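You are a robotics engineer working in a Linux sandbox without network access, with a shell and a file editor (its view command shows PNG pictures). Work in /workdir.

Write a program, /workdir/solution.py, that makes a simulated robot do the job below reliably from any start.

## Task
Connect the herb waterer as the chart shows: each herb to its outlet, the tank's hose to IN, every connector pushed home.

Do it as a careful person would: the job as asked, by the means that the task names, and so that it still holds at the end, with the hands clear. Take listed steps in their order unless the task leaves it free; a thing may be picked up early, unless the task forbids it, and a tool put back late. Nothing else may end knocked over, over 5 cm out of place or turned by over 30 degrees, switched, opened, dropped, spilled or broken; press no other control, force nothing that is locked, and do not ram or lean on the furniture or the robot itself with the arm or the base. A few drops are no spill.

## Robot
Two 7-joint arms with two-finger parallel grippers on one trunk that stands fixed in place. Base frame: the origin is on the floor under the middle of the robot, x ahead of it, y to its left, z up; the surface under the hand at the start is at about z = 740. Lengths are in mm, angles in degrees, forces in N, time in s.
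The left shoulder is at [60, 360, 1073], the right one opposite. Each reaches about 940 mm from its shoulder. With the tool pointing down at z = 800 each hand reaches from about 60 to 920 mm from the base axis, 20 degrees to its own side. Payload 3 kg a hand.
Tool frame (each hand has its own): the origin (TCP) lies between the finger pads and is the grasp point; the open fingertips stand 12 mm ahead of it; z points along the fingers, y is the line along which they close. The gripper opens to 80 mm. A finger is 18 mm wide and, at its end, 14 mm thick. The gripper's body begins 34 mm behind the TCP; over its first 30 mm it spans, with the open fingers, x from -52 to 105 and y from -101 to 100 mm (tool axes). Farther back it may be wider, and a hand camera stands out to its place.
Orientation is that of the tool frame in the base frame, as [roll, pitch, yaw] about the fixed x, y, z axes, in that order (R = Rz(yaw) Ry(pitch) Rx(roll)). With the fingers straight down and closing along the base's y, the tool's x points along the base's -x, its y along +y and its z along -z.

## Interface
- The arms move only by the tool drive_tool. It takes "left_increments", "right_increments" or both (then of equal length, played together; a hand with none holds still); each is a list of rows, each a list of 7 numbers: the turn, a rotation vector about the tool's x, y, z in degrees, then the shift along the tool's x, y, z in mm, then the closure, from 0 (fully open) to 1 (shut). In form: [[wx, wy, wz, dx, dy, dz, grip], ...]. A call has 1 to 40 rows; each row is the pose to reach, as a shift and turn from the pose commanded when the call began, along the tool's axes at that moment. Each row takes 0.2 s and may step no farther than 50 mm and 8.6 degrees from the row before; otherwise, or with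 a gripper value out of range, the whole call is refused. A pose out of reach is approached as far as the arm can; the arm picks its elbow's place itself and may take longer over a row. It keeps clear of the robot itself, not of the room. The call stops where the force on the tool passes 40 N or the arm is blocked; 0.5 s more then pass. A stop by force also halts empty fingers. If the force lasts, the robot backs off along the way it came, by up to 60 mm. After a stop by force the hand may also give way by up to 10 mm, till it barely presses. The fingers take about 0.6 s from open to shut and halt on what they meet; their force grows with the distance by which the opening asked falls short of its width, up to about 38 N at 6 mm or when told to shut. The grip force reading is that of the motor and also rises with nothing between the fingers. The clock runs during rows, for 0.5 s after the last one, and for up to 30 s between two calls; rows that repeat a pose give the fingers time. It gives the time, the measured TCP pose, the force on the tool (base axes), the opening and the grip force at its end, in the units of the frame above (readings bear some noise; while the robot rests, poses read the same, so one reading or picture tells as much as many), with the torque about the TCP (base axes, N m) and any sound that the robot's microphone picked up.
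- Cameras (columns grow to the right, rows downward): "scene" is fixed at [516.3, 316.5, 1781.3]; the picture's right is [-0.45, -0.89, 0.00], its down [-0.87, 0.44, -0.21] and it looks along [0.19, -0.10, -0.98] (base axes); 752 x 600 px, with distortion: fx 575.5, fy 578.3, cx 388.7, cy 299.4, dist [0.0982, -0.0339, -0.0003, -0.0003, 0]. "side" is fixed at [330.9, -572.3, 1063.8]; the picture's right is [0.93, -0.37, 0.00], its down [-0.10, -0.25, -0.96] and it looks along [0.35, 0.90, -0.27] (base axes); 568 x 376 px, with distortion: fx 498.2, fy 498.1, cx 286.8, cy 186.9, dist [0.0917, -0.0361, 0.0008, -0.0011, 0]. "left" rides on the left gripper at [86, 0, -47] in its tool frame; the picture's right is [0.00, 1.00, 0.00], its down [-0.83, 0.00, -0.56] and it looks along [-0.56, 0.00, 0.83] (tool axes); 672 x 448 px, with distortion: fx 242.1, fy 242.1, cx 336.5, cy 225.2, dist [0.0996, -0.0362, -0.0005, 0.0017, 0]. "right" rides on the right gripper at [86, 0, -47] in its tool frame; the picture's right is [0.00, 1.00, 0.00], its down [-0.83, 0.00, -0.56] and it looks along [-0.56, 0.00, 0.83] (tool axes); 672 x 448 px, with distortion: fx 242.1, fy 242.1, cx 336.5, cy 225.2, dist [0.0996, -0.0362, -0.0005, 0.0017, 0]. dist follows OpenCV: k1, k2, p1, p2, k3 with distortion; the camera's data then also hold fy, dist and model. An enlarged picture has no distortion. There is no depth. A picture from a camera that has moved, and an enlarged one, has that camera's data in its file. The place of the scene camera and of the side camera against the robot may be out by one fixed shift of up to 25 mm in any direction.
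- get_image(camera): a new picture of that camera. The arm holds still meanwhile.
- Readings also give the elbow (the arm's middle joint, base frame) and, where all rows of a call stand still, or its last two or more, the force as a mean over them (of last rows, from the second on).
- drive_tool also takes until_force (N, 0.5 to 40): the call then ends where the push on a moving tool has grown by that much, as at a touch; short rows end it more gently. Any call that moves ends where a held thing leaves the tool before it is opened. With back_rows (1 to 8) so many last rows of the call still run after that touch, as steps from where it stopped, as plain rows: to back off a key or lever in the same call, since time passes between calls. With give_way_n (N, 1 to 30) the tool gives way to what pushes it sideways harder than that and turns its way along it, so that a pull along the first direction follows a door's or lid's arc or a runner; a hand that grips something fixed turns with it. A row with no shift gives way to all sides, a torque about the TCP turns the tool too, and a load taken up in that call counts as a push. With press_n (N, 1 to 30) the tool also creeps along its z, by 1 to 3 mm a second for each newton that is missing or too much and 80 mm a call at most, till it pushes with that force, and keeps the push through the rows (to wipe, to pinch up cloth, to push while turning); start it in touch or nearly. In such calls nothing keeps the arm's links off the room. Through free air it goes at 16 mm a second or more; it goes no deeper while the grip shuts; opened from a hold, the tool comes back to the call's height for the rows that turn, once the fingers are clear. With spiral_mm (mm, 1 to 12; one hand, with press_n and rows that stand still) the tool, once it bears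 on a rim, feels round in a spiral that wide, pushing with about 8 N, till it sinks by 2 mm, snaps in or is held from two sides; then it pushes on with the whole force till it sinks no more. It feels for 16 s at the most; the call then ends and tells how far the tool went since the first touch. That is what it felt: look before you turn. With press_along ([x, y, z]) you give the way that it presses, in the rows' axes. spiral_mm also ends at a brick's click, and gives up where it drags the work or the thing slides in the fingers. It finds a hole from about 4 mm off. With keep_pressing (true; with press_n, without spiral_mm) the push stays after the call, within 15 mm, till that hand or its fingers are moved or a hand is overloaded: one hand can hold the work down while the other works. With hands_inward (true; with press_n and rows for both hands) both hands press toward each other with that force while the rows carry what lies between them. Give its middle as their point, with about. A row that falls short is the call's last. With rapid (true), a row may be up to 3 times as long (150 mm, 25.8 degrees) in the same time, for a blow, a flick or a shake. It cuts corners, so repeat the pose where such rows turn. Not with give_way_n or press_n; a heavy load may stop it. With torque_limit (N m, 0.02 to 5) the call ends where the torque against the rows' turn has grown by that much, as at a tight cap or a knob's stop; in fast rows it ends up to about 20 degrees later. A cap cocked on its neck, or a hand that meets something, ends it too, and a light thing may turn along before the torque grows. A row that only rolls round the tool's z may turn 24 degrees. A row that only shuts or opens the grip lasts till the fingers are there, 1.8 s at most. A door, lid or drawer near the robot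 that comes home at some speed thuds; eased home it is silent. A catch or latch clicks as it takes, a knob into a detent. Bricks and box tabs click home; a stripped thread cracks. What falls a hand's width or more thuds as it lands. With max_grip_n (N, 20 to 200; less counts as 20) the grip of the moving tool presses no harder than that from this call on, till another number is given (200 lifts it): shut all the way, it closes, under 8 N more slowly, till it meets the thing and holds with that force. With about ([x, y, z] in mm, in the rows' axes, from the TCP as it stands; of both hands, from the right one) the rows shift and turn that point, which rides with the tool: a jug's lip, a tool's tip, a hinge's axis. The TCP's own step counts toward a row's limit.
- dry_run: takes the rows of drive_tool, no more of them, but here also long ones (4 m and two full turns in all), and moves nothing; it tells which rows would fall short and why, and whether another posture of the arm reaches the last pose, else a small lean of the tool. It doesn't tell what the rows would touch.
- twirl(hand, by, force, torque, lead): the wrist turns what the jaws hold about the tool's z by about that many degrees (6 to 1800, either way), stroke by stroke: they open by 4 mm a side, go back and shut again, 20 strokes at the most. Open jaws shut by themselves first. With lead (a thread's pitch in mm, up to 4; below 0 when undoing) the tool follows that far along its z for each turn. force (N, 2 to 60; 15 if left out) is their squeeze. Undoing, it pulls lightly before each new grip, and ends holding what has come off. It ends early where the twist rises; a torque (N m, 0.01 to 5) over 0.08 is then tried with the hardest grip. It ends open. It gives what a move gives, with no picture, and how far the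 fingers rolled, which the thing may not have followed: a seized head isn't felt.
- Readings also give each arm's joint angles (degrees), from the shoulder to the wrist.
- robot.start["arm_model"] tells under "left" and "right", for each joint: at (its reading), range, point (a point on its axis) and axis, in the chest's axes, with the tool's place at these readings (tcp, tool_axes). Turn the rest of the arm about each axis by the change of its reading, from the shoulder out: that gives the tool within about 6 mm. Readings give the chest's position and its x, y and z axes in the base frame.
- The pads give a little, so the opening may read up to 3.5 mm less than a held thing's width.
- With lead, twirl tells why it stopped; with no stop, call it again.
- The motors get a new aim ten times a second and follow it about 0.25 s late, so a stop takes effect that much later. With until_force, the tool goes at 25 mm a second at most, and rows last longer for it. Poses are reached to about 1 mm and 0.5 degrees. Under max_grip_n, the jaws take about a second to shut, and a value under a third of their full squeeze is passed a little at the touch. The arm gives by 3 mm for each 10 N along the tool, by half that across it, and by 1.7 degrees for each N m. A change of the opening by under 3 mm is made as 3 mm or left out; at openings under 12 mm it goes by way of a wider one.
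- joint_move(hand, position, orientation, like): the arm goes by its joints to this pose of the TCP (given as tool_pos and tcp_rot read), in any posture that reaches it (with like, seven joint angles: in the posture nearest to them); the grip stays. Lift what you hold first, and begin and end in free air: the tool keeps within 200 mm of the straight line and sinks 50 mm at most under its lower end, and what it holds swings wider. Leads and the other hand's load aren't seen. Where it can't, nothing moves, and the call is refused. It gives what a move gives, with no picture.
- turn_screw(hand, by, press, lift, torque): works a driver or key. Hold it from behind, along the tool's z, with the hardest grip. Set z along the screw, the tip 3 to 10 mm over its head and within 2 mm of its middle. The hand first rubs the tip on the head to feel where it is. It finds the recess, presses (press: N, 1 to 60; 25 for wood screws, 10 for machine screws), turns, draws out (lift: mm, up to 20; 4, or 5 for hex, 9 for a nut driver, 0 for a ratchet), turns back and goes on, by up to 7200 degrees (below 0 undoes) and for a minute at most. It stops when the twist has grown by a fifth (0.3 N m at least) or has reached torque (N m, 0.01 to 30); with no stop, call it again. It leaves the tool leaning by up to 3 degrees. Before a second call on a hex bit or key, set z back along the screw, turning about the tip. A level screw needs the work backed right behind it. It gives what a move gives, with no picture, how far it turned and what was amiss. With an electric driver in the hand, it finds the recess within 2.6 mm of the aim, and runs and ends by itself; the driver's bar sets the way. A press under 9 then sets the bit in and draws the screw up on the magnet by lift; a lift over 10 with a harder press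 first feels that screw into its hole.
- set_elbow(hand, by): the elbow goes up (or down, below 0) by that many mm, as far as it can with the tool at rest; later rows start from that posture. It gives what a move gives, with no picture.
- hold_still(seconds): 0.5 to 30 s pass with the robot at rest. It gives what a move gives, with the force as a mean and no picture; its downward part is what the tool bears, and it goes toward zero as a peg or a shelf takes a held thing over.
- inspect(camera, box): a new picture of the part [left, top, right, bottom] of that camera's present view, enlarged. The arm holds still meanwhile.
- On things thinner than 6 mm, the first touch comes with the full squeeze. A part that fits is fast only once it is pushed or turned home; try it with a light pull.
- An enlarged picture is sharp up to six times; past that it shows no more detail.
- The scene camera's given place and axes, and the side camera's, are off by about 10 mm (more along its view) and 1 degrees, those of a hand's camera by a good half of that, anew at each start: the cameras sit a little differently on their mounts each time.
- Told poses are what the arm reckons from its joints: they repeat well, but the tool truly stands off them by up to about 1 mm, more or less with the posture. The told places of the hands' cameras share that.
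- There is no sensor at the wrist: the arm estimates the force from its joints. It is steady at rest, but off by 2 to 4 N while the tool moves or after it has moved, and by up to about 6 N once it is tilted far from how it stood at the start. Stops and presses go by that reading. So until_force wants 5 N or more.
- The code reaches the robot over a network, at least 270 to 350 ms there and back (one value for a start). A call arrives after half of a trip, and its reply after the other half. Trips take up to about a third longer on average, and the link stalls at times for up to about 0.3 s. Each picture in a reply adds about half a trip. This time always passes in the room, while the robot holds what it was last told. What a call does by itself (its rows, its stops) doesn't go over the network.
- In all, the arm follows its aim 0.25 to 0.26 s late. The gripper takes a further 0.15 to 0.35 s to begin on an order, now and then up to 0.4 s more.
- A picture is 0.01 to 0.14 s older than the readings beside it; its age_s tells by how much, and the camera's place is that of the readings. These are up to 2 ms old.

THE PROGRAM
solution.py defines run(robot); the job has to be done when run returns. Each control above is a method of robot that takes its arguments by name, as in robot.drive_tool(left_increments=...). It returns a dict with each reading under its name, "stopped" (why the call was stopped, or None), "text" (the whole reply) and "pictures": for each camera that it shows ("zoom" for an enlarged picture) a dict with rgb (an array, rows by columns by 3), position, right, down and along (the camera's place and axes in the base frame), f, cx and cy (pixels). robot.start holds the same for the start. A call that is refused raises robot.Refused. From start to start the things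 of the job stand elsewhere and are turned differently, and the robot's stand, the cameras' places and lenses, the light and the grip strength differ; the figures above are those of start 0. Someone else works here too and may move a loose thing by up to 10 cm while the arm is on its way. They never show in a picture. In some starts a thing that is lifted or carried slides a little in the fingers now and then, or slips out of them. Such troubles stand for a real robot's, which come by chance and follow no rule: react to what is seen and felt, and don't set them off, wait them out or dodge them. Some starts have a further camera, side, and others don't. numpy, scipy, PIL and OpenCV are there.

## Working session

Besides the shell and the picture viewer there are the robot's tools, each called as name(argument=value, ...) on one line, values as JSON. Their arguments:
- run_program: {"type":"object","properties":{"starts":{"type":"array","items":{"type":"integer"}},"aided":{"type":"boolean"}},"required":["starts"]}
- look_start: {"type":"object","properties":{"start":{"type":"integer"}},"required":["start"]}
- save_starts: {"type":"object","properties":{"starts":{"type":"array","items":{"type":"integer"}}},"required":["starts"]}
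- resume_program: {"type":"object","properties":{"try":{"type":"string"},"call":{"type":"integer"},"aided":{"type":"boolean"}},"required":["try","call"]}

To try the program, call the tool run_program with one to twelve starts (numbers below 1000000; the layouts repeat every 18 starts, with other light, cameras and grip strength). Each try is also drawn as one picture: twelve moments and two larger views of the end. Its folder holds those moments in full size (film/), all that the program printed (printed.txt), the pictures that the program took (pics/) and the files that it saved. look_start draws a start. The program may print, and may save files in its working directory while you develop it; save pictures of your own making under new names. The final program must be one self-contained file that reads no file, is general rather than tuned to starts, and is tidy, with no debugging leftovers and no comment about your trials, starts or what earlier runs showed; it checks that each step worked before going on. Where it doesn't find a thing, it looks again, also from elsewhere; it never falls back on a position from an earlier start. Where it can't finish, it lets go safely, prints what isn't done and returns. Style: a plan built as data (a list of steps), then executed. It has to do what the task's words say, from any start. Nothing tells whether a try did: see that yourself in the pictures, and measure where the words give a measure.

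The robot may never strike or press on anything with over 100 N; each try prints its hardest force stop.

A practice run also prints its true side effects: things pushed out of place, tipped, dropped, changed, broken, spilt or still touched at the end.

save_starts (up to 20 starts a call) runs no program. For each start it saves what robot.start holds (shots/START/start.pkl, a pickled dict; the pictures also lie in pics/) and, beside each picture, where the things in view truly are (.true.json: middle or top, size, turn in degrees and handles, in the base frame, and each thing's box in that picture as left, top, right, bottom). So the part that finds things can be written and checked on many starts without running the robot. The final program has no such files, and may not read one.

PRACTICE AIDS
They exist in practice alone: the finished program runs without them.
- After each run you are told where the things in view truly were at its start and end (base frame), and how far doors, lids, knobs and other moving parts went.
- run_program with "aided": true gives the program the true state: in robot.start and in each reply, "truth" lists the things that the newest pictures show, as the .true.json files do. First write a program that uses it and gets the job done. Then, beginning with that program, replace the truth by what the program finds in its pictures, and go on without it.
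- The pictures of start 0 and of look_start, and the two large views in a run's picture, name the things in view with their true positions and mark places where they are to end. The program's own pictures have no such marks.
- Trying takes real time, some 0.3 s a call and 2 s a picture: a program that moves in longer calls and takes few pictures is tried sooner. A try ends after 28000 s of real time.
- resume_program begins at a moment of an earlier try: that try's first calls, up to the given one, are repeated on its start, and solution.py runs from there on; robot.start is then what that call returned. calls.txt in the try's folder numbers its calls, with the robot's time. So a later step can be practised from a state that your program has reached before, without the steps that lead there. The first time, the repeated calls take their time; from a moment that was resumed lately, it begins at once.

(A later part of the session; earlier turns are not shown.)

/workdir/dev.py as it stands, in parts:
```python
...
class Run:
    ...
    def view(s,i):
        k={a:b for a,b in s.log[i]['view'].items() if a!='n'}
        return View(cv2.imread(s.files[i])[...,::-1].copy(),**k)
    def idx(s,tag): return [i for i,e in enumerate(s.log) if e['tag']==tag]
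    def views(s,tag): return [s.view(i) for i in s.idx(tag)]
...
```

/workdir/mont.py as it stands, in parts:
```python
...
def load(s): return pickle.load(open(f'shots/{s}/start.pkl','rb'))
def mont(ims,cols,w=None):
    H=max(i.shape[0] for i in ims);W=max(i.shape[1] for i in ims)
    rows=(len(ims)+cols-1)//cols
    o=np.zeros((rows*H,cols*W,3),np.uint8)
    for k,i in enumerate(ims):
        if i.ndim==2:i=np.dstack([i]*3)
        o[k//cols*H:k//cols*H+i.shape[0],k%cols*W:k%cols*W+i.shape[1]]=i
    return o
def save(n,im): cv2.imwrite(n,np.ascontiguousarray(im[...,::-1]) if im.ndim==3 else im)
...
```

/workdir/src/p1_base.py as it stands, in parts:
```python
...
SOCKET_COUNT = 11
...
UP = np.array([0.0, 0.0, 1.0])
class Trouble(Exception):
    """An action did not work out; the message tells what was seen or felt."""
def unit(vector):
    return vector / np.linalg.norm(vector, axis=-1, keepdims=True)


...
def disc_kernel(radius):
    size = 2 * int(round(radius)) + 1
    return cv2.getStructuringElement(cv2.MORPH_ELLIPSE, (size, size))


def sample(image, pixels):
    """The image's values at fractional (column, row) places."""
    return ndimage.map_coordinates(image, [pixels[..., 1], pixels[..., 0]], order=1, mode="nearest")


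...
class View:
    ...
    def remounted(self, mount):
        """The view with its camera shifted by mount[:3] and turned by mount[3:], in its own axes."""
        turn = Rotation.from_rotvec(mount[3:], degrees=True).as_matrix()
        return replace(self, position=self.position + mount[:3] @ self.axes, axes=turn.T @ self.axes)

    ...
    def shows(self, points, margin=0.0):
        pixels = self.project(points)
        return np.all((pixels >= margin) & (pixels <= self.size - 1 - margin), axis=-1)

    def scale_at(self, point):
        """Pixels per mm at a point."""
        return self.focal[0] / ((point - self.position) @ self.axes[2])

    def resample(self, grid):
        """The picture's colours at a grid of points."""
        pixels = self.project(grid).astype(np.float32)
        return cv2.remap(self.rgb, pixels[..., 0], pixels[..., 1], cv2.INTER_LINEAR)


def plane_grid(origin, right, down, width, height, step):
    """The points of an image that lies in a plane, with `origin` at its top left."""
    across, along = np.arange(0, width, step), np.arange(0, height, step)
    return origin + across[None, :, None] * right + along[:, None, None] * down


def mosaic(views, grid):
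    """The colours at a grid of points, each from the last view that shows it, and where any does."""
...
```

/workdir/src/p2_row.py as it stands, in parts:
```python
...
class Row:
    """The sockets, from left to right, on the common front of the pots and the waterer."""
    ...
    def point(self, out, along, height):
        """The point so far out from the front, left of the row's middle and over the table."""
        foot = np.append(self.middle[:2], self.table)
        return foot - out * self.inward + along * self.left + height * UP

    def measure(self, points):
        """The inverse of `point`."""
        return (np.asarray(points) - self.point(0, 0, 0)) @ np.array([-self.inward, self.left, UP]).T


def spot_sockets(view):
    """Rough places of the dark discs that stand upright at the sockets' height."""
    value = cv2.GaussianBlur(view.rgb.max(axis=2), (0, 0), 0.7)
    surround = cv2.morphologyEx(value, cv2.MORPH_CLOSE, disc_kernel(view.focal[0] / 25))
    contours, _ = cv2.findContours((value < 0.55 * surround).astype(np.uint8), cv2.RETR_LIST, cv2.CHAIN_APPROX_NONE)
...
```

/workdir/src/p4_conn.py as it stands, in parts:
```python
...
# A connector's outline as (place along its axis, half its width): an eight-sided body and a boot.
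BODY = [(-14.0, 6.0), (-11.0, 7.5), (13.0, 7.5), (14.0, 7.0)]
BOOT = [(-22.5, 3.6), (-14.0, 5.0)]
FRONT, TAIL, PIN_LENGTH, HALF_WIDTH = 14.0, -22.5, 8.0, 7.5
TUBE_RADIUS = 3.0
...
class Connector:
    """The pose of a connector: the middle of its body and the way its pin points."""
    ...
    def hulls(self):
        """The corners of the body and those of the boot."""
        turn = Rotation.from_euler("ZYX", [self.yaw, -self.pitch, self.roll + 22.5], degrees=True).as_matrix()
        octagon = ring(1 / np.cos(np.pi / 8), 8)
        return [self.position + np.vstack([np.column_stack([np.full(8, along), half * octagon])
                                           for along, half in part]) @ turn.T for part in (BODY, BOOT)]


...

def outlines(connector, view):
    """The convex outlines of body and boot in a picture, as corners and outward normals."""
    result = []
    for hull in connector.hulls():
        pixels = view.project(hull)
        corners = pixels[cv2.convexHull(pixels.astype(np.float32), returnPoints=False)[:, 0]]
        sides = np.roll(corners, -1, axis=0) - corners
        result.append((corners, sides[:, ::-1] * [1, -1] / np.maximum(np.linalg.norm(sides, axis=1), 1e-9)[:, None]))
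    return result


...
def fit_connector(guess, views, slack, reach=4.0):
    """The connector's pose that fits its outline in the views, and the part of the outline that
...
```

```bash
cd /workdir; cat src/dev_head.py ex0.py ex.py dev.py sv.py mont.py
```

```text
# ---- development only
import pickle, time, traceback
np.set_printoptions(precision=1, suppress=True, linewidth=220)
LOG = []
TAG = ['']
_corrected = Arm.corrected
def _logged(self, picture):
    view = _corrected(self, picture)
    view.n = len(LOG)
    LOG.append(dict(hand=self.name, tag=TAG[0], view={k: v for k, v in vars(view).items() if k != 'rgb'}, told=np.array(picture['position']),
                    pose=vars(self.pose), opening=self.opening, clock=self.link.readings.get('clock'), truth=self.link.readings.get('truth')))
    return view
Arm.corrected = _logged
NOTES = {}
def dump():
    pickle.dump(dict(log=LOG, notes=NOTES), open('log.pkl', 'wb'))
def show(arm, tag=''):
    r = arm.link.readings; h = arm.name
    extra = [l for l in r['text'].split('\n') if not l.startswith(('left', 'right', 'chest', 'clock'))]
    print(tag, r['clock'], h, r[h+'_tool_pos'], arm.pose.angles, 'F', r[h+'_force'], 'o', r[h+'_opening'], r[h+'_finger_force'], 'j', r[h+'_joint angles'], extra)
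def park(a): a.move(a.pose.at_height(max(a.pose.position[2],950)),Pose(np.array([350.,a.side*430,1080])))
def setup(robot):
    link=Link(robot); arms={n:Arm(link,n) for n in SIDE}; L,R=arms['left'],arms['right']
    park(R)
    L.move(Pose(np.array([400.,130,1050]),0,10))
    TAG[0]='rough'
    full=L.look(); vs=[L.look_in_box(np.array([u,200.]),2,full.size) for u in (168,336,504)]
    pts=[p for v in vs for p in spot_sockets(v)]
    line=longest_line(pts); print(len(pts),len(line))
    row=Row(line)
    views={}
    TAG[0]='cal'
    for a,c in ((L,60),(R,-190)):
        views[a.name]=[]
        s=a.side
        for out,al,h,yaw,tilt,roll in [(130,0,170,0,-20,0),(140,0,150,0,0,0),(130,-120*s,130,35*s,10,0),(130,0,140,0,10,25),(130,0,140,0,10,-25),(100,0,100,0,20,0),(130,120*s,130,-35*s,10,0),(120,(230 if s>0 else -110),130,0,10,0)]:
            a.move(Pose(row.point(out,c+al,h),row.yaw+yaw,tilt,roll)); views[a.name].append(a.look())
        if a is L:
            TAG[0]='chart'
            L.move(Pose(row.point(150,0,340),row.yaw,42)); full=L.look(); L.look_in_box(full.project(row.point(-180,0,170)),2,full.size)
            TAG[0]='cal'
        park(a)
    row,m=adjust_bundle(row,views); print(row.yaw,row.table,row.middle,m); print(row.measure(row.sockets).T)
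    for n in m: arms[n].mount=m[n]
    NOTES['sockets']=row.sockets; NOTES['mounts']=m
    return L,R,row
def survey(L,row):
    TAG[0]='survey'
    L.move(L.pose.at_height(max(L.pose.position[2],900)),Pose(row.point(175,-10,430),row.yaw,-8))
    full=L.look()
    for al in (-400,-135,135,400): L.look_in_box(full.project(row.point(130,al,0)),2.8,full.size)
def rake(a,x,y,dx,z,dy=0):
    a.move(Pose(np.array([x-20,y,900]),0,22)); a.set_opening(0)
    a.move(Pose(np.array([x,y,800]),0,22))
    print(a.glide(Pose(np.array([x,y,z]),0,22),speed=60,until_force=14)); show(a,'down')
    print(a.glide(Pose(np.array([x-dx,y+dy,z]),0,22),speed=50)); show(a,'raked')
    a.move(a.pose.shifted([0,0,60]),speed=80)
    a.set_opening(80)
def run(robot):
    try:
        L,R,row=setup(robot)
        survey(L,row)
        rake(L,743,160,65,754.5)
        rake(L,730,544,70,759)
        survey(L,row)
    finally: dump()
import pickle,glob,re,sys,os,time
from mont import mont,save
_parts=sorted(glob.glob('src/p*.py'))
for _p in _parts: exec(compile(open(_p).read(),_p,'exec'),globals())
np.set_printoptions(precision=1,suppress=True,linewidth=220)
class Run:
    def __init__(s,d):
        s.d=d if '/' in d else 'runs/'+d
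        L=pickle.load(open(s.d+'/log.pkl','rb')); s.log=L['log']; s.notes=L['notes']
        s.files=[f for f in sorted(glob.glob(s.d+'/pics/*.png'),key=lambda f:int(os.path.basename(f).split('_')[0])) if not os.path.basename(f).startswith('000_') and re.search('_(left|right|zoom).png',f)]
        if len(s.files)!=len(s.log): print('MISMATCH',len(s.files),len(s.log))
    def view(s,i):
        k={a:b for a,b in s.log[i]['view'].items() if a!='n'}
        return View(cv2.imread(s.files[i])[...,::-1].copy(),**k)
    def idx(s,tag): return [i for i,e in enumerate(s.log) if e['tag']==tag]
    def views(s,tag): return [s.view(i) for i in s.idx(tag)]
    def pose(s,i): return Pose(**s.log[i]['pose'])
from dev import *
# usage: sv.py run step indices...
r=Run(sys.argv[1]);row=Row(r.notes['sockets']);I=r.idx('survey');ims=[]
g=plane_grid(row.point(-40,540,3),-row.left,-row.inward,1100,370,float(sys.argv[2]))
for k in (map(int,sys.argv[3:]) if sys.argv[3:] else range(len(I)//5)):
    im=mosaic([r.view(i) for i in I[5*k:5*k+5]],g)[0];cv2.putText(im,str(k),(5,im.shape[0]-8),0,.7,(255,255,0),2);ims.append(im)
save('tmp/a.png',mont(ims,1 if float(sys.argv[2])<1 else 2))
import pickle,cv2,numpy as np,sys
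def load(s): return pickle.load(open(f'shots/{s}/start.pkl','rb'))
def mont(ims,cols,w=None):
    H=max(i.shape[0] for i in ims);W=max(i.shape[1] for i in ims)
    rows=(len(ims)+cols-1)//cols
    o=np.zeros((rows*H,cols*W,3),np.uint8)
    for k,i in enumerate(ims):
        if i.ndim==2:i=np.dstack([i]*3)
        o[k//cols*H:k//cols*H+i.shape[0],k%cols*W:k%cols*W+i.shape[1]]=i
    return o
def save(n,im): cv2.imwrite(n,np.ascontiguousarray(im[...,::-1]) if im.ndim==3 else im)
if __name__=='__main__':
    for g in range(3):
        ims=[]
        for s in range(g*6,g*6+6):
            im=load(s)['pictures']['scene']['rgb'].copy();cv2.putText(im,str(s),(10,30),0,1,(255,0,0),2);ims.append(im)
        save(f'tmp/scene{g}.png',mont(ims,3))
    for s in range(18):
        d=load(s);print(s,d['left_tool_pos'],d['right_tool_pos'],d['left_tcp_rot'],d['right_tcp_rot'],d['chest position'],list(d['pictures']),d['pictures']['scene']['position'],d['pictures']['scene']['rgb'].shape,d['pictures']['scene']['f'],d['pictures']['left']['rgb'].shape,d['pictures']['left']['f'])
```

```bash
cd /workdir; python -c "
from dev import *
r=Run('008_start0')
print([(i,e['tag']) for i,e in enumerate(r.log)])
vs=r.views('chart')
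save('tmp/a.png',mont([v.rgb[::-1,::-1] for v in vs],1))
print([v.rgb.shape for v in vs])
"; tail -30 runs/008_start0/printed.txt | cut -c1-250
```

```text
[(0, 'rough'), (1, 'rough'), (2, 'rough'), (3, 'rough'), (4, 'cal'), (5, 'cal'), (6, 'cal'), (7, 'cal'), (8, 'cal'), (9, 'cal'), (10, 'cal'), (11, 'cal'), (12, 'chart'), (13, 'chart'), (14, 'cal'), (15, 'cal'), (16, 'cal'), (17, 'cal'), (18, 'cal'), (19, 'cal'), (20, 'cal'), (21, 'cal'), (22, 'survey'), (23, 'survey'), (24, 'survey'), (25, 'survey'), (26, 'survey'), (27, 'survey'), (28, 'survey'), (29, 'survey'), (30, 'survey'), (31, 'survey')]
[(448, 672, 3), (448, 672, 3)]
21 11
0.02029105544587042 740.3278582987982 [780.7 237.  780.2] {'left': array([ 8.9, -5.2, -3.4, -0.3,  0.3, -0.1]), 'right': array([ 2.9,  1.3, -6.8,  0.4, -0.1,  0.4])}
[[  -0.3   -0.    -0.1    0.3    0.2    0.2    0.1    0.1    0.1   -0.1   -0.4]
 [ 348.   247.8  148.    63.3   25.3  -12.6  -50.6  -88.7 -136.8 -221.8 -321.8]
 [  40.    40.    40.    40.1   40.1   40.    39.9   39.9   39.8   39.6   39.4]]
None
down 91.1 left [743.0, 160.6, 755.2] [-0.  22.  -0.1] F [-2.4, 0.1, 3.3] o 0.0 29.3 j [18.9, 50.4, -4.1, 99.8, -19.0, 9.3, 35.1] []
None
raked 93.8 left [678.9, 160.3, 755.1] [ 0.1 22.2 -0.1] F [2.8, 0.5, 4.8] o 0.0 28.5 j [25.9, 44.1, -10.0, 114.2, -20.2, 1.2, 40.1] []
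None
down 108.0 left [730.6, 543.7, 759.3] [-0.4 22.   0.4] F [-0.8, 0.2, -0.4] o 0.0 26.7 j [-29.4, 49.1, 12.8, 104.6, -13.4, 6.6, -10.1] []
None
raked 110.8 left [659.7, 543.7, 759.4] [ 0.2 22.4 -0.3] F [0.7, 0.1, 1.7] o 0.0 26.7 j [-33.8, 42.4, 13.5, 120.0, -14.2, -2.0, -11.0] []
```

View /workdir/tmp/a.png

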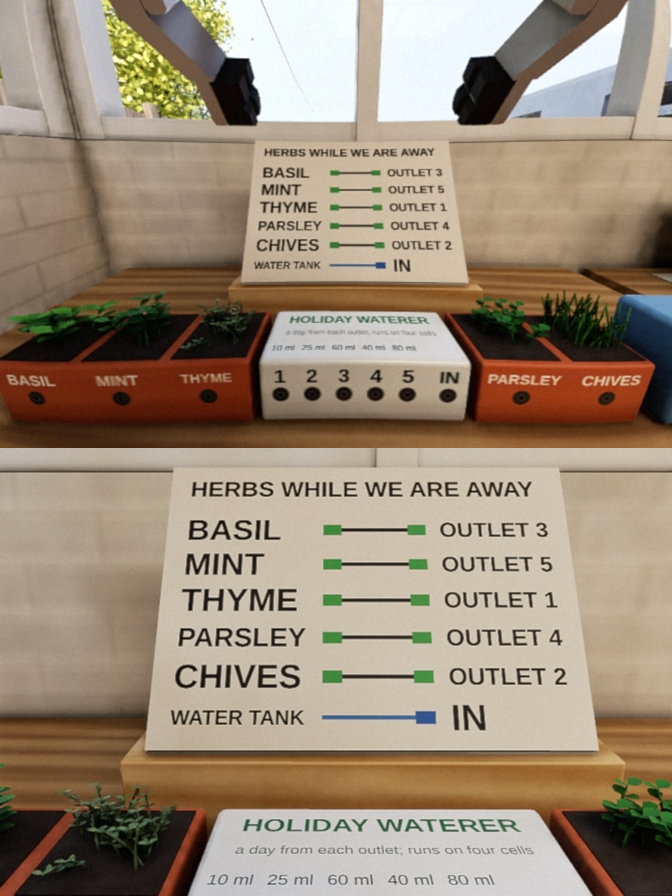

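View /workdir/start0/pics/000_scene.png

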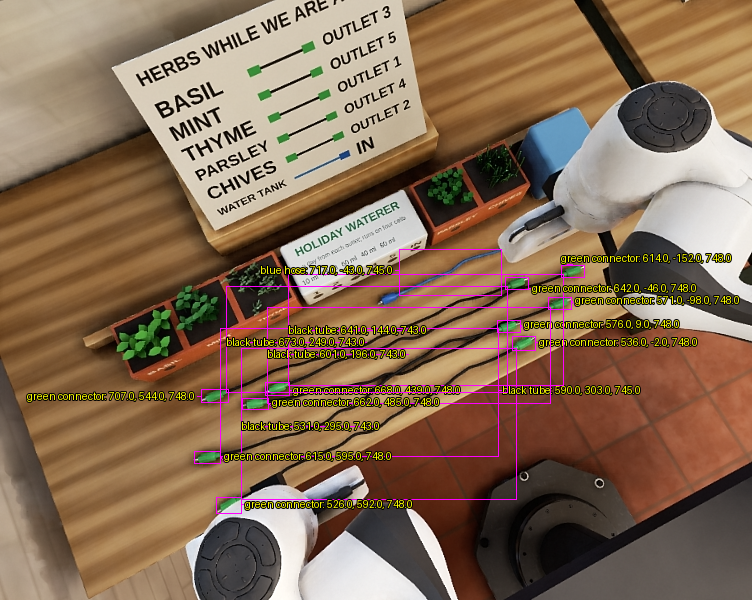

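```bash
cd /workdir; ls runs/006_start9 runs/006_start9/film; cat runs/006_start9/printed.txt | cut -c1-200 | head -20; python -c "
import json
d=json.load(open([f for f in __import__('glob').glob('shots/9/**/*scene*.true.json',recursive=True)][0]))
print(json.dumps(d)[:1500])
"
python -c "
from mont import *
import glob
fs=sorted(glob.glob('runs/006_start9/film/*'))
print(fs)
a=load(9)['pictures']['scene']['rgb']
b=cv2.imread(fs[-1])[...,::-1]
save('tmp/a.png',mont([a,b],2))
"
```

```text
runs/006_start9:
calls.txt
film
film.png
log.pkl
pics
printed.txt
solution.py

runs/006_start9/film:
00_0s.png
01_5s.png
02_10s.png
03_22s.png
04_28s.png
05_35s.png
06_42s.png
07_48s.png
08_55s.png
09_67s.png
10_77s.png
11_80s.png
20 11
6.446968078613281 2.2834712957401613 739.49801846879 {'left': array([ 2.2, -0.3, -7.4, -0.3, -0.1,  0.2]), 'right': array([-3.5,  7.5,  5.4, -0. ,  0.1,  0.2])}
[[   7.4    3.6    0.    -7.5   -6.    -4.6   -2.9   -1.5    0.3    3.7    7.4]
 [ 351.7  251.9  152.    61.6   23.7  -14.4  -52.3  -90.1 -138.2 -223.  -323. ]
 [  40.2   40.    40.    40.1   40.1   40.    40.1   40.    39.9   39.9   39.7]]
 77.1 left [399.4, 21.0, 1169.5] [ 2.  -8.   0.2] F [-0.2, 0.7, -0.6] o 79.9 0.1 j [53.1, -11.2, -9.5, 115.4, 3.8, 81.4, 45.2] []
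{"time_s": 0.0, "things": [{"name": "black tube", "centre": [335.0, -6.0, 743.0], "corners": [[331.0, -282.0, 748.0], [339.0, 270.0, 748.0], [339.0, 270.0, 748.0], [331.0, -282.0, 748.0]], "top_z": 748.0, "box": [261, 383, 591, 422]}, {"name": "green connector", "centre": [339.0, 291.0, 748.0], "size": [15.0, 15.0, 46.0], "yaw": 167.0, "tilt": 90, "foot_top_z": [740.0, 755.0], "box": [234, 378, 262, 389]}, {"name": "green connector", "centre": [331.0, -303.0, 748.0], "size": [15.0, 15.0, 46.0], "yaw": 175.0, "tilt": 90, "foot_top_z": [740.0, 755.0], "box": [591, 416, 619, 428]}, {"name": "black tube", "centre": [437.0, 196.0, 743.0], "corners": [[492.0, 464.0, 748.0], [492.0, 464.0, 748.0], [382.0, -74.0, 748.0], [382.0, -74.0, 748.0]], "top_z": 748.0, "box": [166, 290, 465, 380]}, {"name": "green connector", "centre": [492.0, 485.0, 748.0], "size": [15.0, 15.0, 46.0], "yaw": 176.0, "tilt": 90, "foot_top_z": [740.0, 755.0], "box": [140, 284, 167, 295]}, {"name": "green connector", "centre": [379.0, -94.0, 748.0], "size": [15.0, 15.0, 46.0], "yaw": 165.0, "tilt": 90, "foot_top_z": [740.0, 755.0], "box": [464, 375, 491, 388]}, {"name": "black tube", "centre": [430.0, -27.0, 744.0], "corners": [[429.0, -303.0, 748.0], [413.0, 246.0, 749.0], [413.0, 246.0, 749.0], [429.0, -303.0, 748.0]], "top_z": 749.0, "box": [282, 333, 601, 366]}, {"name": "green connector", "centre": [408.0, 266.0, 748.0], "size": [15.0, 15.0, 46.0], "yaw": -76.0, "tilt": 87, "foot_top_z": [739.0, 757.0], "bo
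['runs/006_start9/film/00_0s.png', 'runs/006_start9/film/01_5s.png', 'runs/006_start9/film/02_10s.png', 'runs/006_start9/film/03_22s.png', 'runs/006_start9/film/04_28s.png', 'runs/006_start9/film/05_35s.png', 'runs/006_start9/film/06_42s.png', 'runs/006_start9/film/07_48s.png', 'runs/006_start9/film/08_55s.png', 'runs/006_start9/film/09_67s.png', 'runs/006_start9/film/10_77s.png', 'runs/006_start9/film/11_80s.png']
```

View /workdir/tmp/a.png

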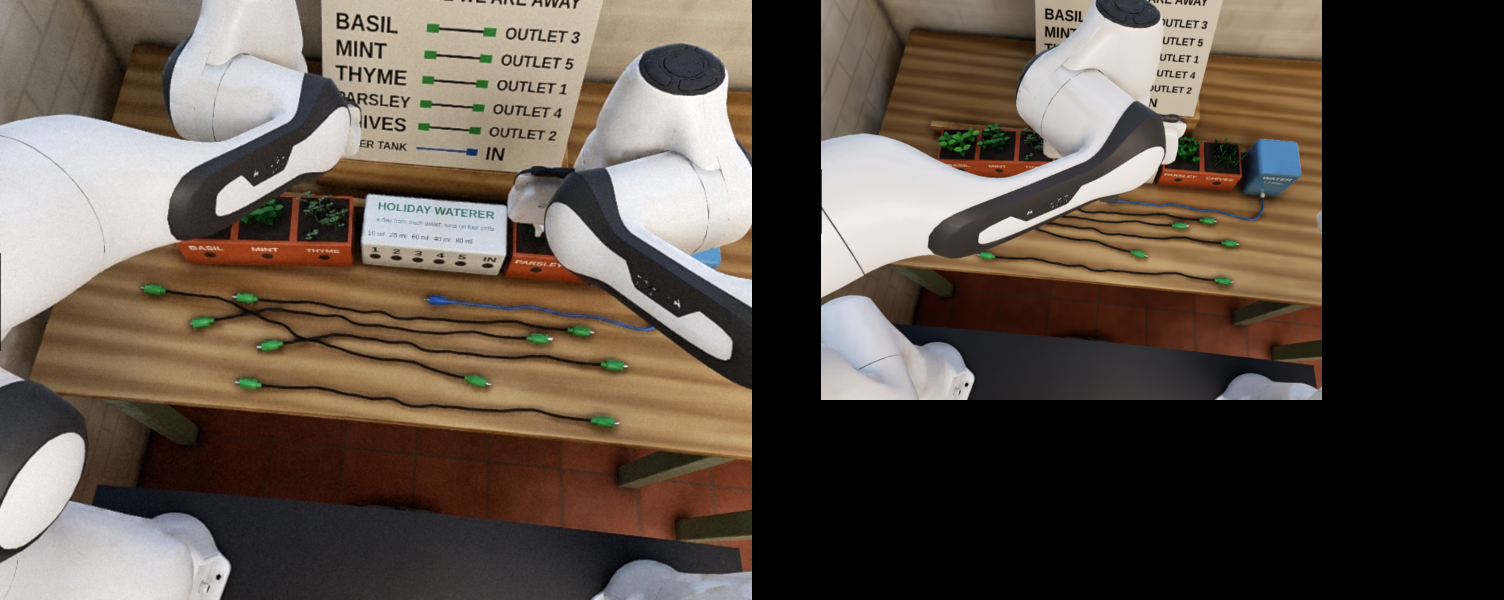

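```bash
cd /workdir; cat > src/p3_chart.py <<'EOF'


# ------------------------------------------------------------------- chart

def tint(rgb, colour):
    """How green or blue each pixel is: above 0 on a thing of that colour."""
    red, green, blue = np.moveaxis(rgb.astype(np.float32), -1, 0)
    if colour == "green":
        return (green - np.maximum(red, blue)) / (green + 40) - 0.06
    return (blue - np.maximum(red, 0.9 * green)) / (blue + 40) - 0.2


def word_at(strip, column):
    """The word nearest to a column in a strip of one line of print, scaled to a fixed size, or None."""
    grey = cv2.GaussianBlur(strip[..., 1].astype(np.float32), (0, 0), 0.8)
    ink = np.abs(grey - np.median(grey[:, max(column - 60, 0):column + 60]))
    level = 0.5 * np.percentile(ink[len(ink) // 4:-len(ink) // 4, max(column - 30, 0):column + 30], 97)
    _, parts, boxes, _ = cv2.connectedComponentsWithStats((ink > level).astype(np.uint8))
    letters = [part for part, (_, top, _, height, _) in enumerate(boxes)
               if top > 0 and top + height < len(ink) and height > 0.25 * len(ink)]
    if not letters:
        return None
    inked = np.isin(parts, letters)
    columns = np.flatnonzero(inked.any(axis=0))
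    words = np.split(columns, np.flatnonzero(np.diff(columns) > 0.33 * np.median(boxes[letters, 3])) + 1)
    return [scaled_word(np.minimum(ink, 2 * level), inked, word)
            for word in sorted(words, key=lambda word: np.abs(word - column).min())]


def scaled_word(ink, inked, columns):
    lines = np.flatnonzero(inked[:, columns].any(axis=1))
    word = cv2.resize(ink[lines[0]:lines[-1] + 1, columns[0]:columns[-1] + 1], (120, 24), interpolation=cv2.INTER_AREA)
    word = cv2.GaussianBlur(word, (0, 0), 1.5).ravel()
    return unit(word - word.mean())
EOF
python - <<'EOF'
exec(open('/workdir/dev.py').read())
for name in ('008_start0','007_start12'):
    r=Run(name); print(name,[e['tag'] for e in r.log].count('chart'), r.notes.keys())
r=Run('008_start0'); row=Row(r.notes['sockets']); m=r.notes['mounts']
cal=[r.view(i).remounted(m[r.log[i]['hand']]) for i in r.idx('cal')]
ims=[]
for s in row.sockets:
    def q(v):
        p=s+22*UP
        if not v.shows(np.array([p+45*row.left,p-45*row.left]),5).all(): return 0
        return v.scale_at(p)*(unit(p-v.position)@row.inward)
    v=max(cal,key=q)
    g=plane_grid(s+50*row.left+40*UP,-row.left,-UP,100,32,0.4)
    ims.append(v.resample(g)); print(q(v))
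save('tmp/a.png',mont(ims,4))
EOF
```

```text
008_start0 2 dict_keys(['sockets', 'mounts'])
007_start12 2 dict_keys(['sockets'])
0.9712343391716288
1.2222467726389081
1.1293949686793507
1.2426916205335454
1.2288715333753963
1.1767498866158774
1.0988313578118263
1.0705647938108085
1.1905375890095682
1.1999233649814631
1.0291236580094953
```

View /workdir/tmp/a.png

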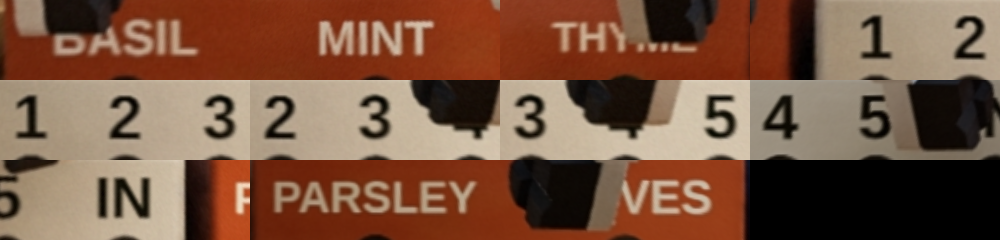

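```bash
cd /workdir; cat > src/p3_chart.py <<'EOF'


# ------------------------------------------------------------------- chart

def tint(rgb, colour):
    """How green or blue each pixel is: above 0 on a thing of that colour."""
    red, green, blue = np.moveaxis(rgb.astype(np.float32), -1, 0)
    if colour == "green":
        return (green - np.maximum(red, blue)) / (green + 40) - 0.06
    return (blue - np.maximum(red, 0.9 * green)) / (blue + 40) - 0.2


def words_in(strip, focus):
    """The words in a strip that holds one line of print, left to right, each as its middle column and
    its shape. The slice `focus` tells columns where print is sure to be, and stops of the sheet are cut off."""
    grey = cv2.GaussianBlur(strip[..., 1].astype(np.float32), (0, 0), 0.8)
    ink = np.abs(grey - np.median(grey[:, focus]))
    level = 0.5 * np.percentile(ink[len(ink) // 4:-len(ink) // 4, focus], 97)
    _, parts, boxes, _ = cv2.connectedComponentsWithStats((ink > level).astype(np.uint8))
    letters = [part for part, (_, top, _, height, _) in enumerate(boxes)
               if top > 0 and top + height < len(ink) and height > 0.2 * len(ink)]
    if not letters:
        raise Trouble("a line of print is not legible")
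    inked = np.isin(parts, letters)
    columns = np.flatnonzero(inked.any(axis=0))
    words = []
    for word in np.split(columns, np.flatnonzero(np.diff(columns) > 0.36 * np.median(boxes[letters, 3])) + 1):
        lines = np.flatnonzero(inked[:, word].any(axis=1))
        shape = np.minimum(ink, 2 * level)[lines[0]:lines[-1] + 1, word[0]:word[-1] + 1]
        shape = cv2.GaussianBlur(cv2.resize(shape, (72, 24), interpolation=cv2.INTER_AREA), (0, 0), 1.3).ravel()
        words.append((word.mean(), unit(shape - shape.mean())))
    return words


def word_near(strip, column):
    words = words_in(strip, slice(max(column - 40, 0), column + 40))
    return min(words, key=lambda word: abs(word[0] - column))[1]


def read_label(views, row, socket):
    """The shape of the word over a socket."""
    grid = plane_grid(socket + 50 * row.left + 38 * UP, -row.left, -UP, 100, 29, 0.4)
    view = max(views, key=lambda view: view.shows(grid[::8, ::8]).mean())
    return word_near(view.resample(grid), grid.shape[1] // 2)


def chart_symbols(rgb):
    """The ends of the chart's tube symbols, two green blocks joined by a black line, top to bottom."""
    _, _, boxes, middles = cv2.connectedComponentsWithStats((tint(rgb, "green") > 0.1).astype(np.uint8))
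    blocks = [(middle, width) for (_, _, width, height, area), middle in zip(boxes[1:], middles[1:])
              if area > max(20, 0.7 * width * height)]
    value = rgb.max(axis=2)
    pairs = []
    for left, width in blocks:
        for right, _ in blocks:
            if 3 * width < right[0] - left[0] < 7 * width and abs(right[1] - left[1]) < 0.3 * width:
                across = np.linspace(left, right, 9)[2:-2, None] + np.outer(np.linspace(-0.4, 0.4, 15), [0, width])
                profile = sample(value, across)
                if np.all(profile.min(axis=1) < 0.7 * profile.max(axis=1)):
                    pairs.append([left, right])
    return np.array(sorted(pairs, key=lambda pair: pair[0][1]))


def chart_words(view):
    """The shapes of the words that the chart joins: (herb, outlet) for each tube, and the hose's inlet."""
    rgb = cv2.rotate(view.rgb, cv2.ROTATE_180)
    symbols = chart_symbols(rgb)
    if 2 * len(symbols) + 1 != SOCKET_COUNT:
        raise Trouble("the chart is not in plain sight")
    pitch, left, right = 72, 340, 512
    ideal = np.array([[(column, pitch * (line + 1.5)) for column in (left, right)] for line in range(len(symbols))])
    warp, _ = cv2.findHomography(symbols.reshape(-1, 2), ideal.reshape(-1, 2))
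    sheet = cv2.warpPerspective(rgb, warp, (right + 320, pitch * (len(symbols) + 3)), borderMode=cv2.BORDER_REPLICATE)
    blue = (tint(sheet[:, right - 12:right + 12], "blue") > 0).mean(axis=1) > 0.7
    if not blue.any():
        raise Trouble("the chart's line for the hose is not in plain sight")

    def strip(middle):
        return sheet[max(int(middle) - pitch // 2, 0):int(middle) + pitch // 2]

    tubes = [(word_near(strip(middle)[:, :left - 30], left - 190),
              words_in(strip(middle)[:, right + 30:], slice(20, 180))[-1][1]) for middle in ideal[:, 0, 1]]
    return tubes, word_near(strip(np.median(np.flatnonzero(blue)))[:, right + 30:], 50)


def read_chart(chart_view, label_views, row):
    """The sockets that the chart joins: (pot, outlet) for each tube, and the hose's inlet."""
    tubes, inlet = chart_words(chart_view)
    words = np.array([word for pair in tubes for word in pair] + [inlet])
    likeness = words @ np.array([read_label(label_views, row, socket) for socket in row.sockets]).T
    _, sockets = linear_sum_assignment(likeness, maximize=True)
    if np.any(sockets != likeness.argmax(axis=1)) or likeness.max(axis=1).min() < 0.55:
        raise Trouble("the chart's words do not match the labels")
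    return [tuple(pair) for pair in sockets[:-1].reshape(-1, 2).tolist()], int(sockets[-1])
EOF
python - <<'EOF'
import re
s=open('/workdir/src/p4_conn.py').read()
a=s.index('def tint('); b=s.index('def outlines(')
s=s[:a]+s[b:]
s=s.replace('BODY = [(-14.0, 6.0), (-11.0, 7.5), (13.0, 7.5), (14.0, 7.0)]','BODY = [(-13.8, 6.3), (-12.5, 7.5), (12.3, 7.5), (14.0, 6.7)]').replace('BOOT = [(-22.5, 3.6), (-14.0, 5.0)]','BOOT = [(-22.0, 3.7), (-13.8, 4.5)]').replace('14.0, -22.5, 8.0, 7.5','14.0, -22.0, 9.0, 7.5')
open('/workdir/src/p4_conn.py','w').write(s)
exec(open('/workdir/dev.py').read())
np.set_printoptions(precision=2)
r=Run('008_start0'); row=Row(r.notes['sockets']); m=r.notes['mounts']
full,zoom=[v.remounted(m['left']) for v in r.views('chart')]
tubes,inlet=chart_words(zoom)
words = np.array([word for pair in tubes for word in pair] + [inlet])
labels=np.array([read_label([full],row,s) for s in row.sockets])
print(words@labels.T)
f=lambda w:np.clip(128+w.reshape(24,72)*2500,0,255).astype(np.uint8)
save('tmp/a.png',cv2.resize(mont([f(w) for w in words]+[f(w) for w in labels],11),None,fx=2,fy=2))
print(read_chart(zoom,[full],row))
r=Run('007_start12'); t2,i2=chart_words(r.views('chart')[1]); print(np.diag(np.array([w for p in t2 for w in p]+[i2])@words.T))
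EOF
```

```text
[[ 0.85 -0.02 -0.09  0.04  0.05 -0.04  0.    0.02 -0.02  0.13 -0.09]
 [-0.08 -0.31  0.03  0.13  0.55  0.95  0.04  0.36 -0.15 -0.3  -0.06]
 [ 0.01  0.8  -0.07 -0.01 -0.09 -0.18 -0.09 -0.03  0.01  0.04  0.05]
 [-0.06 -0.23  0.07 -0.09 -0.09  0.39 -0.17  0.91  0.01 -0.14 -0.16]
 [ 0.02  0.01  0.82 -0.07 -0.09  0.04  0.11  0.02  0.   -0.04  0.13]
 [-0.04 -0.03 -0.26  0.97  0.29  0.04 -0.06  0.01 -0.01 -0.01 -0.06]
 [ 0.1  -0.06 -0.1   0.02 -0.09 -0.16 -0.07  0.01 -0.1   0.86 -0.07]
 [ 0.17 -0.04  0.35 -0.08 -0.07  0.25  0.96 -0.03 -0.14 -0.01  0.15]
 [-0.04 -0.02  0.06  0.03 -0.01 -0.08 -0.05 -0.07 -0.06 -0.06  0.86]
 [-0.05 -0.11 -0.17  0.24  0.95  0.52 -0.18 -0.1  -0.4  -0.17 -0.07]
 [ 0.08  0.03 -0.04 -0.13 -0.37 -0.23 -0.25 -0.14  0.9  -0.08  0.12]]
([(0, 5), (1, 7), (2, 3), (9, 6), (10, 4)], 8)
[0.99 0.97 0.99 0.97 0.98 0.99 0.97 0.94 0.97 0.97 1.  ]
```

View /workdir/tmp/a.png

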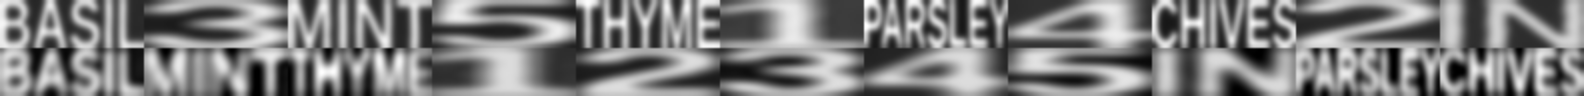

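```bash
cd /workdir; sed -i 's/its shape. The slice `focus` tells columns where print is sure to be, and stops of the sheet are cut off."""/its shape. The slice `focus` tells columns where print is sure to be."""/' src/p3_chart.py
cat > src/p5_survey.py <<'EOF'


# ------------------------------------------------------------------ survey

class Survey:
    """The table in front of the sockets as a map, 1 mm a pixel, made of views from one place."""

    def __init__(self, views, row, plugged):
        self.views, self.row, self.eye = views, row, views[0].position
        self.grid = plane_grid(row.point(-20, 580, TUBE_RADIUS), -row.left, -row.inward, 1160, 380, 1.0)
        self.rgb, self.seen = mosaic(views, self.grid)
        self.dark = darkness(self.rgb)
        out, along, _ = np.moveaxis(row.measure(self.grid), -1, 0)
        self.on_table = self.seen & (out > row.front_at(along) + 2)
        self.connectors = self.spot("green", plugged) + self.spot("blue", plugged)[:1]

    def pixels(self, points):
        """Where points appear in the map."""
        rays = np.asarray(points) - self.eye
        points = self.eye + rays * (self.grid[0, 0, 2] - self.eye[2]) / rays[..., 2:]
        return (points - self.grid[0, 0]) @ np.array([-self.row.left, -self.row.inward]).T

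    def points(self, pixels, height=TUBE_RADIUS):
        """The points so high over the table that appear at these pixels."""
        rays = self.grid[0, 0] + np.asarray(pixels) @ [-self.row.left, -self.row.inward] - self.eye
        return self.eye + rays * (self.row.table + height - self.eye[2]) / rays[..., 2:]

    def silhouette(self, connector, corner=(0, 0), shape=None):
        """The connector's shape in the map, or in the part of it with this corner and shape."""
        image = np.zeros(shape or self.seen.shape, np.uint8)
        for hull in connector.hulls():
            corners = np.round(16 * (self.pixels(hull) - corner)).astype(np.int32)
            cv2.fillConvexPoly(image, cv2.convexHull(corners), 1, shift=4)
        return image

    def spot(self, colour, plugged):
        """The loose connectors of a colour, the plainest first."""
        coloured = (tint(cv2.GaussianBlur(self.rgb, (0, 0), 0.7), colour) > 0) & self.on_table
        evidence = np.where(coloured, 1.0, np.where(self.dark > 0.5, 0.0, -1.0)).astype(np.float32)
        for connector in plugged:
            evidence[cv2.dilate(self.silhouette(connector), disc_kernel(4)) > 0] = 0.0
        evidence, found = np.pad(evidence, 60, constant_values=-1.0), []
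        crowding = cv2.blur((evidence > 0).astype(np.float32), (13, 13))
        while crowding.max() > 0.45 and len(found) < SOCKET_COUNT + 3:
            line, column = np.unravel_index(crowding.argmax(), crowding.shape)
            match, guess = self.best_template(colour, evidence[line - 60:line + 61, column - 60:column + 61],
                                              np.array([column, line]) - 60)
            crowding[line - 6:line + 7, column - 6:column + 7] = 0.0
            if match < 0.42:
                continue
            connector, agreeing = fit_connector(guess, self.sharpest(guess.position), [3, 3, 0.2, 8, 2, 3])
            connector = connector if agreeing > 0.35 else guess
            explained = np.pad(cv2.dilate(self.silhouette(connector), disc_kernel(1)), 60) > 0
            evidence[explained], crowding[explained] = -0.3, 0.0
            found.append((match, connector))
        return [connector for _, connector in sorted(found, key=lambda entry: -entry[0])]

    def best_template(self, colour, evidence, pixel):
        """The lying connector that best explains the evidence round a pixel of the map, and how well."""
        best = (-1.0, None)
        for yaw in range(0, 360, 10):
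            trial = Connector(colour, self.points(pixel, HALF_WIDTH), yaw)
            body = self.silhouette(trial, pixel - 42, (85, 85))
            template = (1.25 * body - 0.25 * cv2.dilate(body, disc_kernel(2))).astype(np.float32) / body.sum()
            _, match, _, place = cv2.minMaxLoc(cv2.matchTemplate(evidence, template, cv2.TM_CCORR))
            trial.position = self.points(pixel + np.array(place) - 18, HALF_WIDTH)
            if colour == "green":
                behind, ahead = (sample(self.dark, self.pixels([trial.point(way * along) for along in range(25, 36)]))
                                 for way in (-1, 1))
                match += 0.12 * (behind.mean() - ahead.mean())
            if match > best[0]:
                best = (match, trial)
        return best

    def sharpest(self, point):
        """The best view of a point, in a list; an empty one if there is none."""
        views = [view for view in self.views if view.shows(point, 30 * view.scale_at(point))]
        return sorted(views, key=lambda view: view.focal[0])[-1:]


def darkness(rgb):
    """How much each pixel looks like black tube, from 0 to 1."""
    value = cv2.GaussianBlur(rgb.max(axis=2), (0, 0), 0.6)
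    surround = cv2.blur(cv2.morphologyEx(value, cv2.MORPH_CLOSE, disc_kernel(16)), (9, 9)).astype(np.float32)
    return np.clip((0.75 - value / (surround + 1)) / 0.4, 0.0, 1.0).astype(np.float32)
EOF
python - <<'EOF'
s=open('/workdir/src/p2_row.py').read()
s=s.replace('''        return (np.asarray(points) - self.point(0, 0, 0)) @ np.array([-self.inward, self.left, UP]).T
''','''        return (np.asarray(points) - self.point(0, 0, 0)) @ np.array([-self.inward, self.left, UP]).T

    def front_at(self, along):
        """How far out the front really stands here: the boxes need not be quite in line."""
        outs, alongs, _ = self.measure(self.sockets[::-1]).T
        return np.interp(along, alongs, outs)
''')
open('/workdir/src/p2_row.py','w').write(s)
EOF
cat >> dev.py <<'EOF'
def draw_survey(S,scale=1.4,extra=None):
    im=cv2.resize(S.rgb,None,fx=scale,fy=scale,interpolation=cv2.INTER_CUBIC)
    P=lambda p:tuple(np.round((S.pixels(p)+.5)*scale-.5).astype(int).tolist())
    for k,c in enumerate(S.connectors):
        cv2.arrowedLine(im,P(c.point(0)),P(c.point(30)),(255,0,255),1,tipLength=.2); cv2.putText(im,str(k),P(c.point(42)),0,.5,(255,255,0),1)
    return im
EOF
python - <<'EOF'
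exec(open('/workdir/dev.py').read())
r=Run('008_start0'); row=Row(r.notes['sockets']); I=r.idx('survey'); ims=[]
for k in range(2):
    t=time.time(); S=Survey([r.view(i) for i in I[5*k:5*k+5]],row,[]); print(time.time()-t)
    tr=np.array([t['centre'] for t in r.log[I[5*k]]['truth'] if 'connector' in t['name']])
    for c in S.connectors: print(c.colour,c.position,round(c.yaw),round(c.pitch),(tr-c.position)[np.linalg.norm(tr-c.position,axis=1).argmin()])
    ims.append(draw_survey(S))
ims.append(cv2.resize((S.dark*255).astype(np.uint8),None,fx=1.4,fy=1.4))
save('tmp/a.png',mont(ims[1:],1))
EOF
```

```text
Traceback (most recent call last):
  File "<stdin>", line 4, in <module>
  File "src/p5_survey.py", line 15, in __init__
    self.connectors = self.spot("green", plugged) + self.spot("blue", plugged)[:1]
                      ~~~~~~~~~^^^^^^^^^^^^^^^^^^
  File "src/p5_survey.py", line 46, in spot
    match, guess = self.best_template(colour, evidence[line - 60:line + 61, column - 60:column + 61],
                   ~~~~~~~~~~~~~~~~~~^^^^^^^^^^^^^^^^^^^^^^^^^^^^^^^^^^^^^^^^^^^^^^^^^^^^^^^^^^^^^^^^
  File "src/p5_survey.py", line 65, in best_template
    _, match, _, place = cv2.minMaxLoc(cv2.matchTemplate(evidence, template, cv2.TM_CCORR))
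                                       ~~~~~~~~~~~~~~~~~^^^^^^^^^^^^^^^^^^^^^^^^^^^^^^^^^^
cv2.error: OpenCV(4.12.0) /io/opencv/modules/imgproc/src/templmatch.cpp:1168: error: (-215:Assertion failed) (depth == CV_8U || depth == CV_32F) && type == _templ.type() && _img.dims() <= 2 in function 'matchTemplate'
```

View /workdir/tmp/a.png

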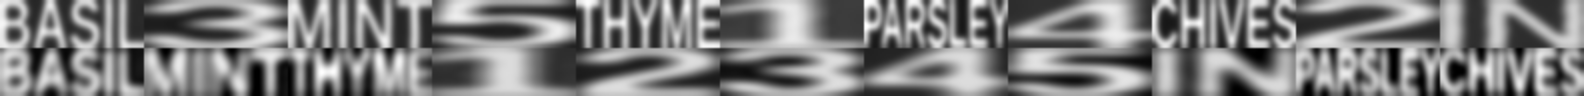

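```bash
cd /workdir; sed -i 's/template = (1.25 \* body - 0.25 \* cv2.dilate(body, disc_kernel(2))).astype(np.float32) \/ body.sum()/template = ((1.25 * body - 0.25 * cv2.dilate(body, disc_kernel(2))) \/ body.sum()).astype(np.float32)/' src/p5_survey.py
cat > t1.py <<'EOF'
exec(open('/workdir/dev.py').read())
r=Run('008_start0'); row=Row(r.notes['sockets']); I=r.idx('survey'); ims=[]
for k in range(2):
    t=time.time(); S=Survey([r.view(i) for i in I[5*k:5*k+5]],row,[]); print(time.time()-t)
    tr=np.array([t['centre'] for t in r.log[I[5*k]]['truth'] if 'connector' in t['name']])
    for c in S.connectors: print(c.colour,c.position,round(c.yaw),round(c.pitch),(tr-c.position)[np.linalg.norm(tr-c.position,axis=1).argmin()])
    ims.append(draw_survey(S))
ims.append(cv2.resize((S.dark*255).astype(np.uint8),None,fx=1.4,fy=1.4))
save('tmp/a.png',mont(ims[1:],1))
EOF
python t1.py
```

```text
4.484353065490723
green [579.2   9.5 747.9] 259 6 [-3.2 -0.5  0.1]
green [527.7 590.6 747.9] 90 0 [-1.7  1.4  0.1]
green [538.8  -0.6 747.8] 269 0 [-2.8 -1.4  0.2]
green [664.3 485.4 747.9] 71 3 [-2.3 -0.4  0.1]
green [617.9 594.9 747.9] 74 4 [-2.9  0.1  0.1]
green [643.5 -45.4 747.9] 264 0 [-1.5 -0.6  0.1]
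green [670.7 439.5 747.9] 86 5 [-2.7 -0.5  0.1]
green [709.2 543.8 747.9] 83 1 [-2.2  0.2  0.1]
green [573.6 -97.1 747.8] 265 -1 [-2.6 -0.9  0.2]
green [ 616.1 -150.7  747.8] 264 -2 [-2.1 -1.3  0.2]
blue [726.5 183.9 747.8] 88 0 [-150.5 -174.9    0.2]
5.166645050048828
green [578.5   9.7 747.9] 258 7 [-2.5 -0.7  0.1]
green [645.1 540.4 747.9] 112 3 [-2.1 -0.4  0.1]
green [643.3 -43.7 747.9] 268 0 [-1.3 -1.3  0.1]
green [527.1 591.2 747.9] 89 1 [-1.1  0.8  0.1]
green [617.2 595.4 747.9] 74 4 [-2.2 -0.4  0.1]
green [538.   -0.5 747.8] 270 0 [-2.  -1.5  0.2]
green [572.8 -97.  747.9] 264 0 [-1.8 -1.   0.1]
green [ 615.4 -150.5  747.8] 264 -1 [-1.4 -1.5  0.2]
green [648.2 489.6 747.9] 81 10 [-2.2 -0.6  0.1]
green [668.3 439.9 747.9] 87 6 [-2.3 -0.9  0.1]
blue [663.1 181.9 747.8] 100 -1 [ -87.1 -172.9    0.2]
```

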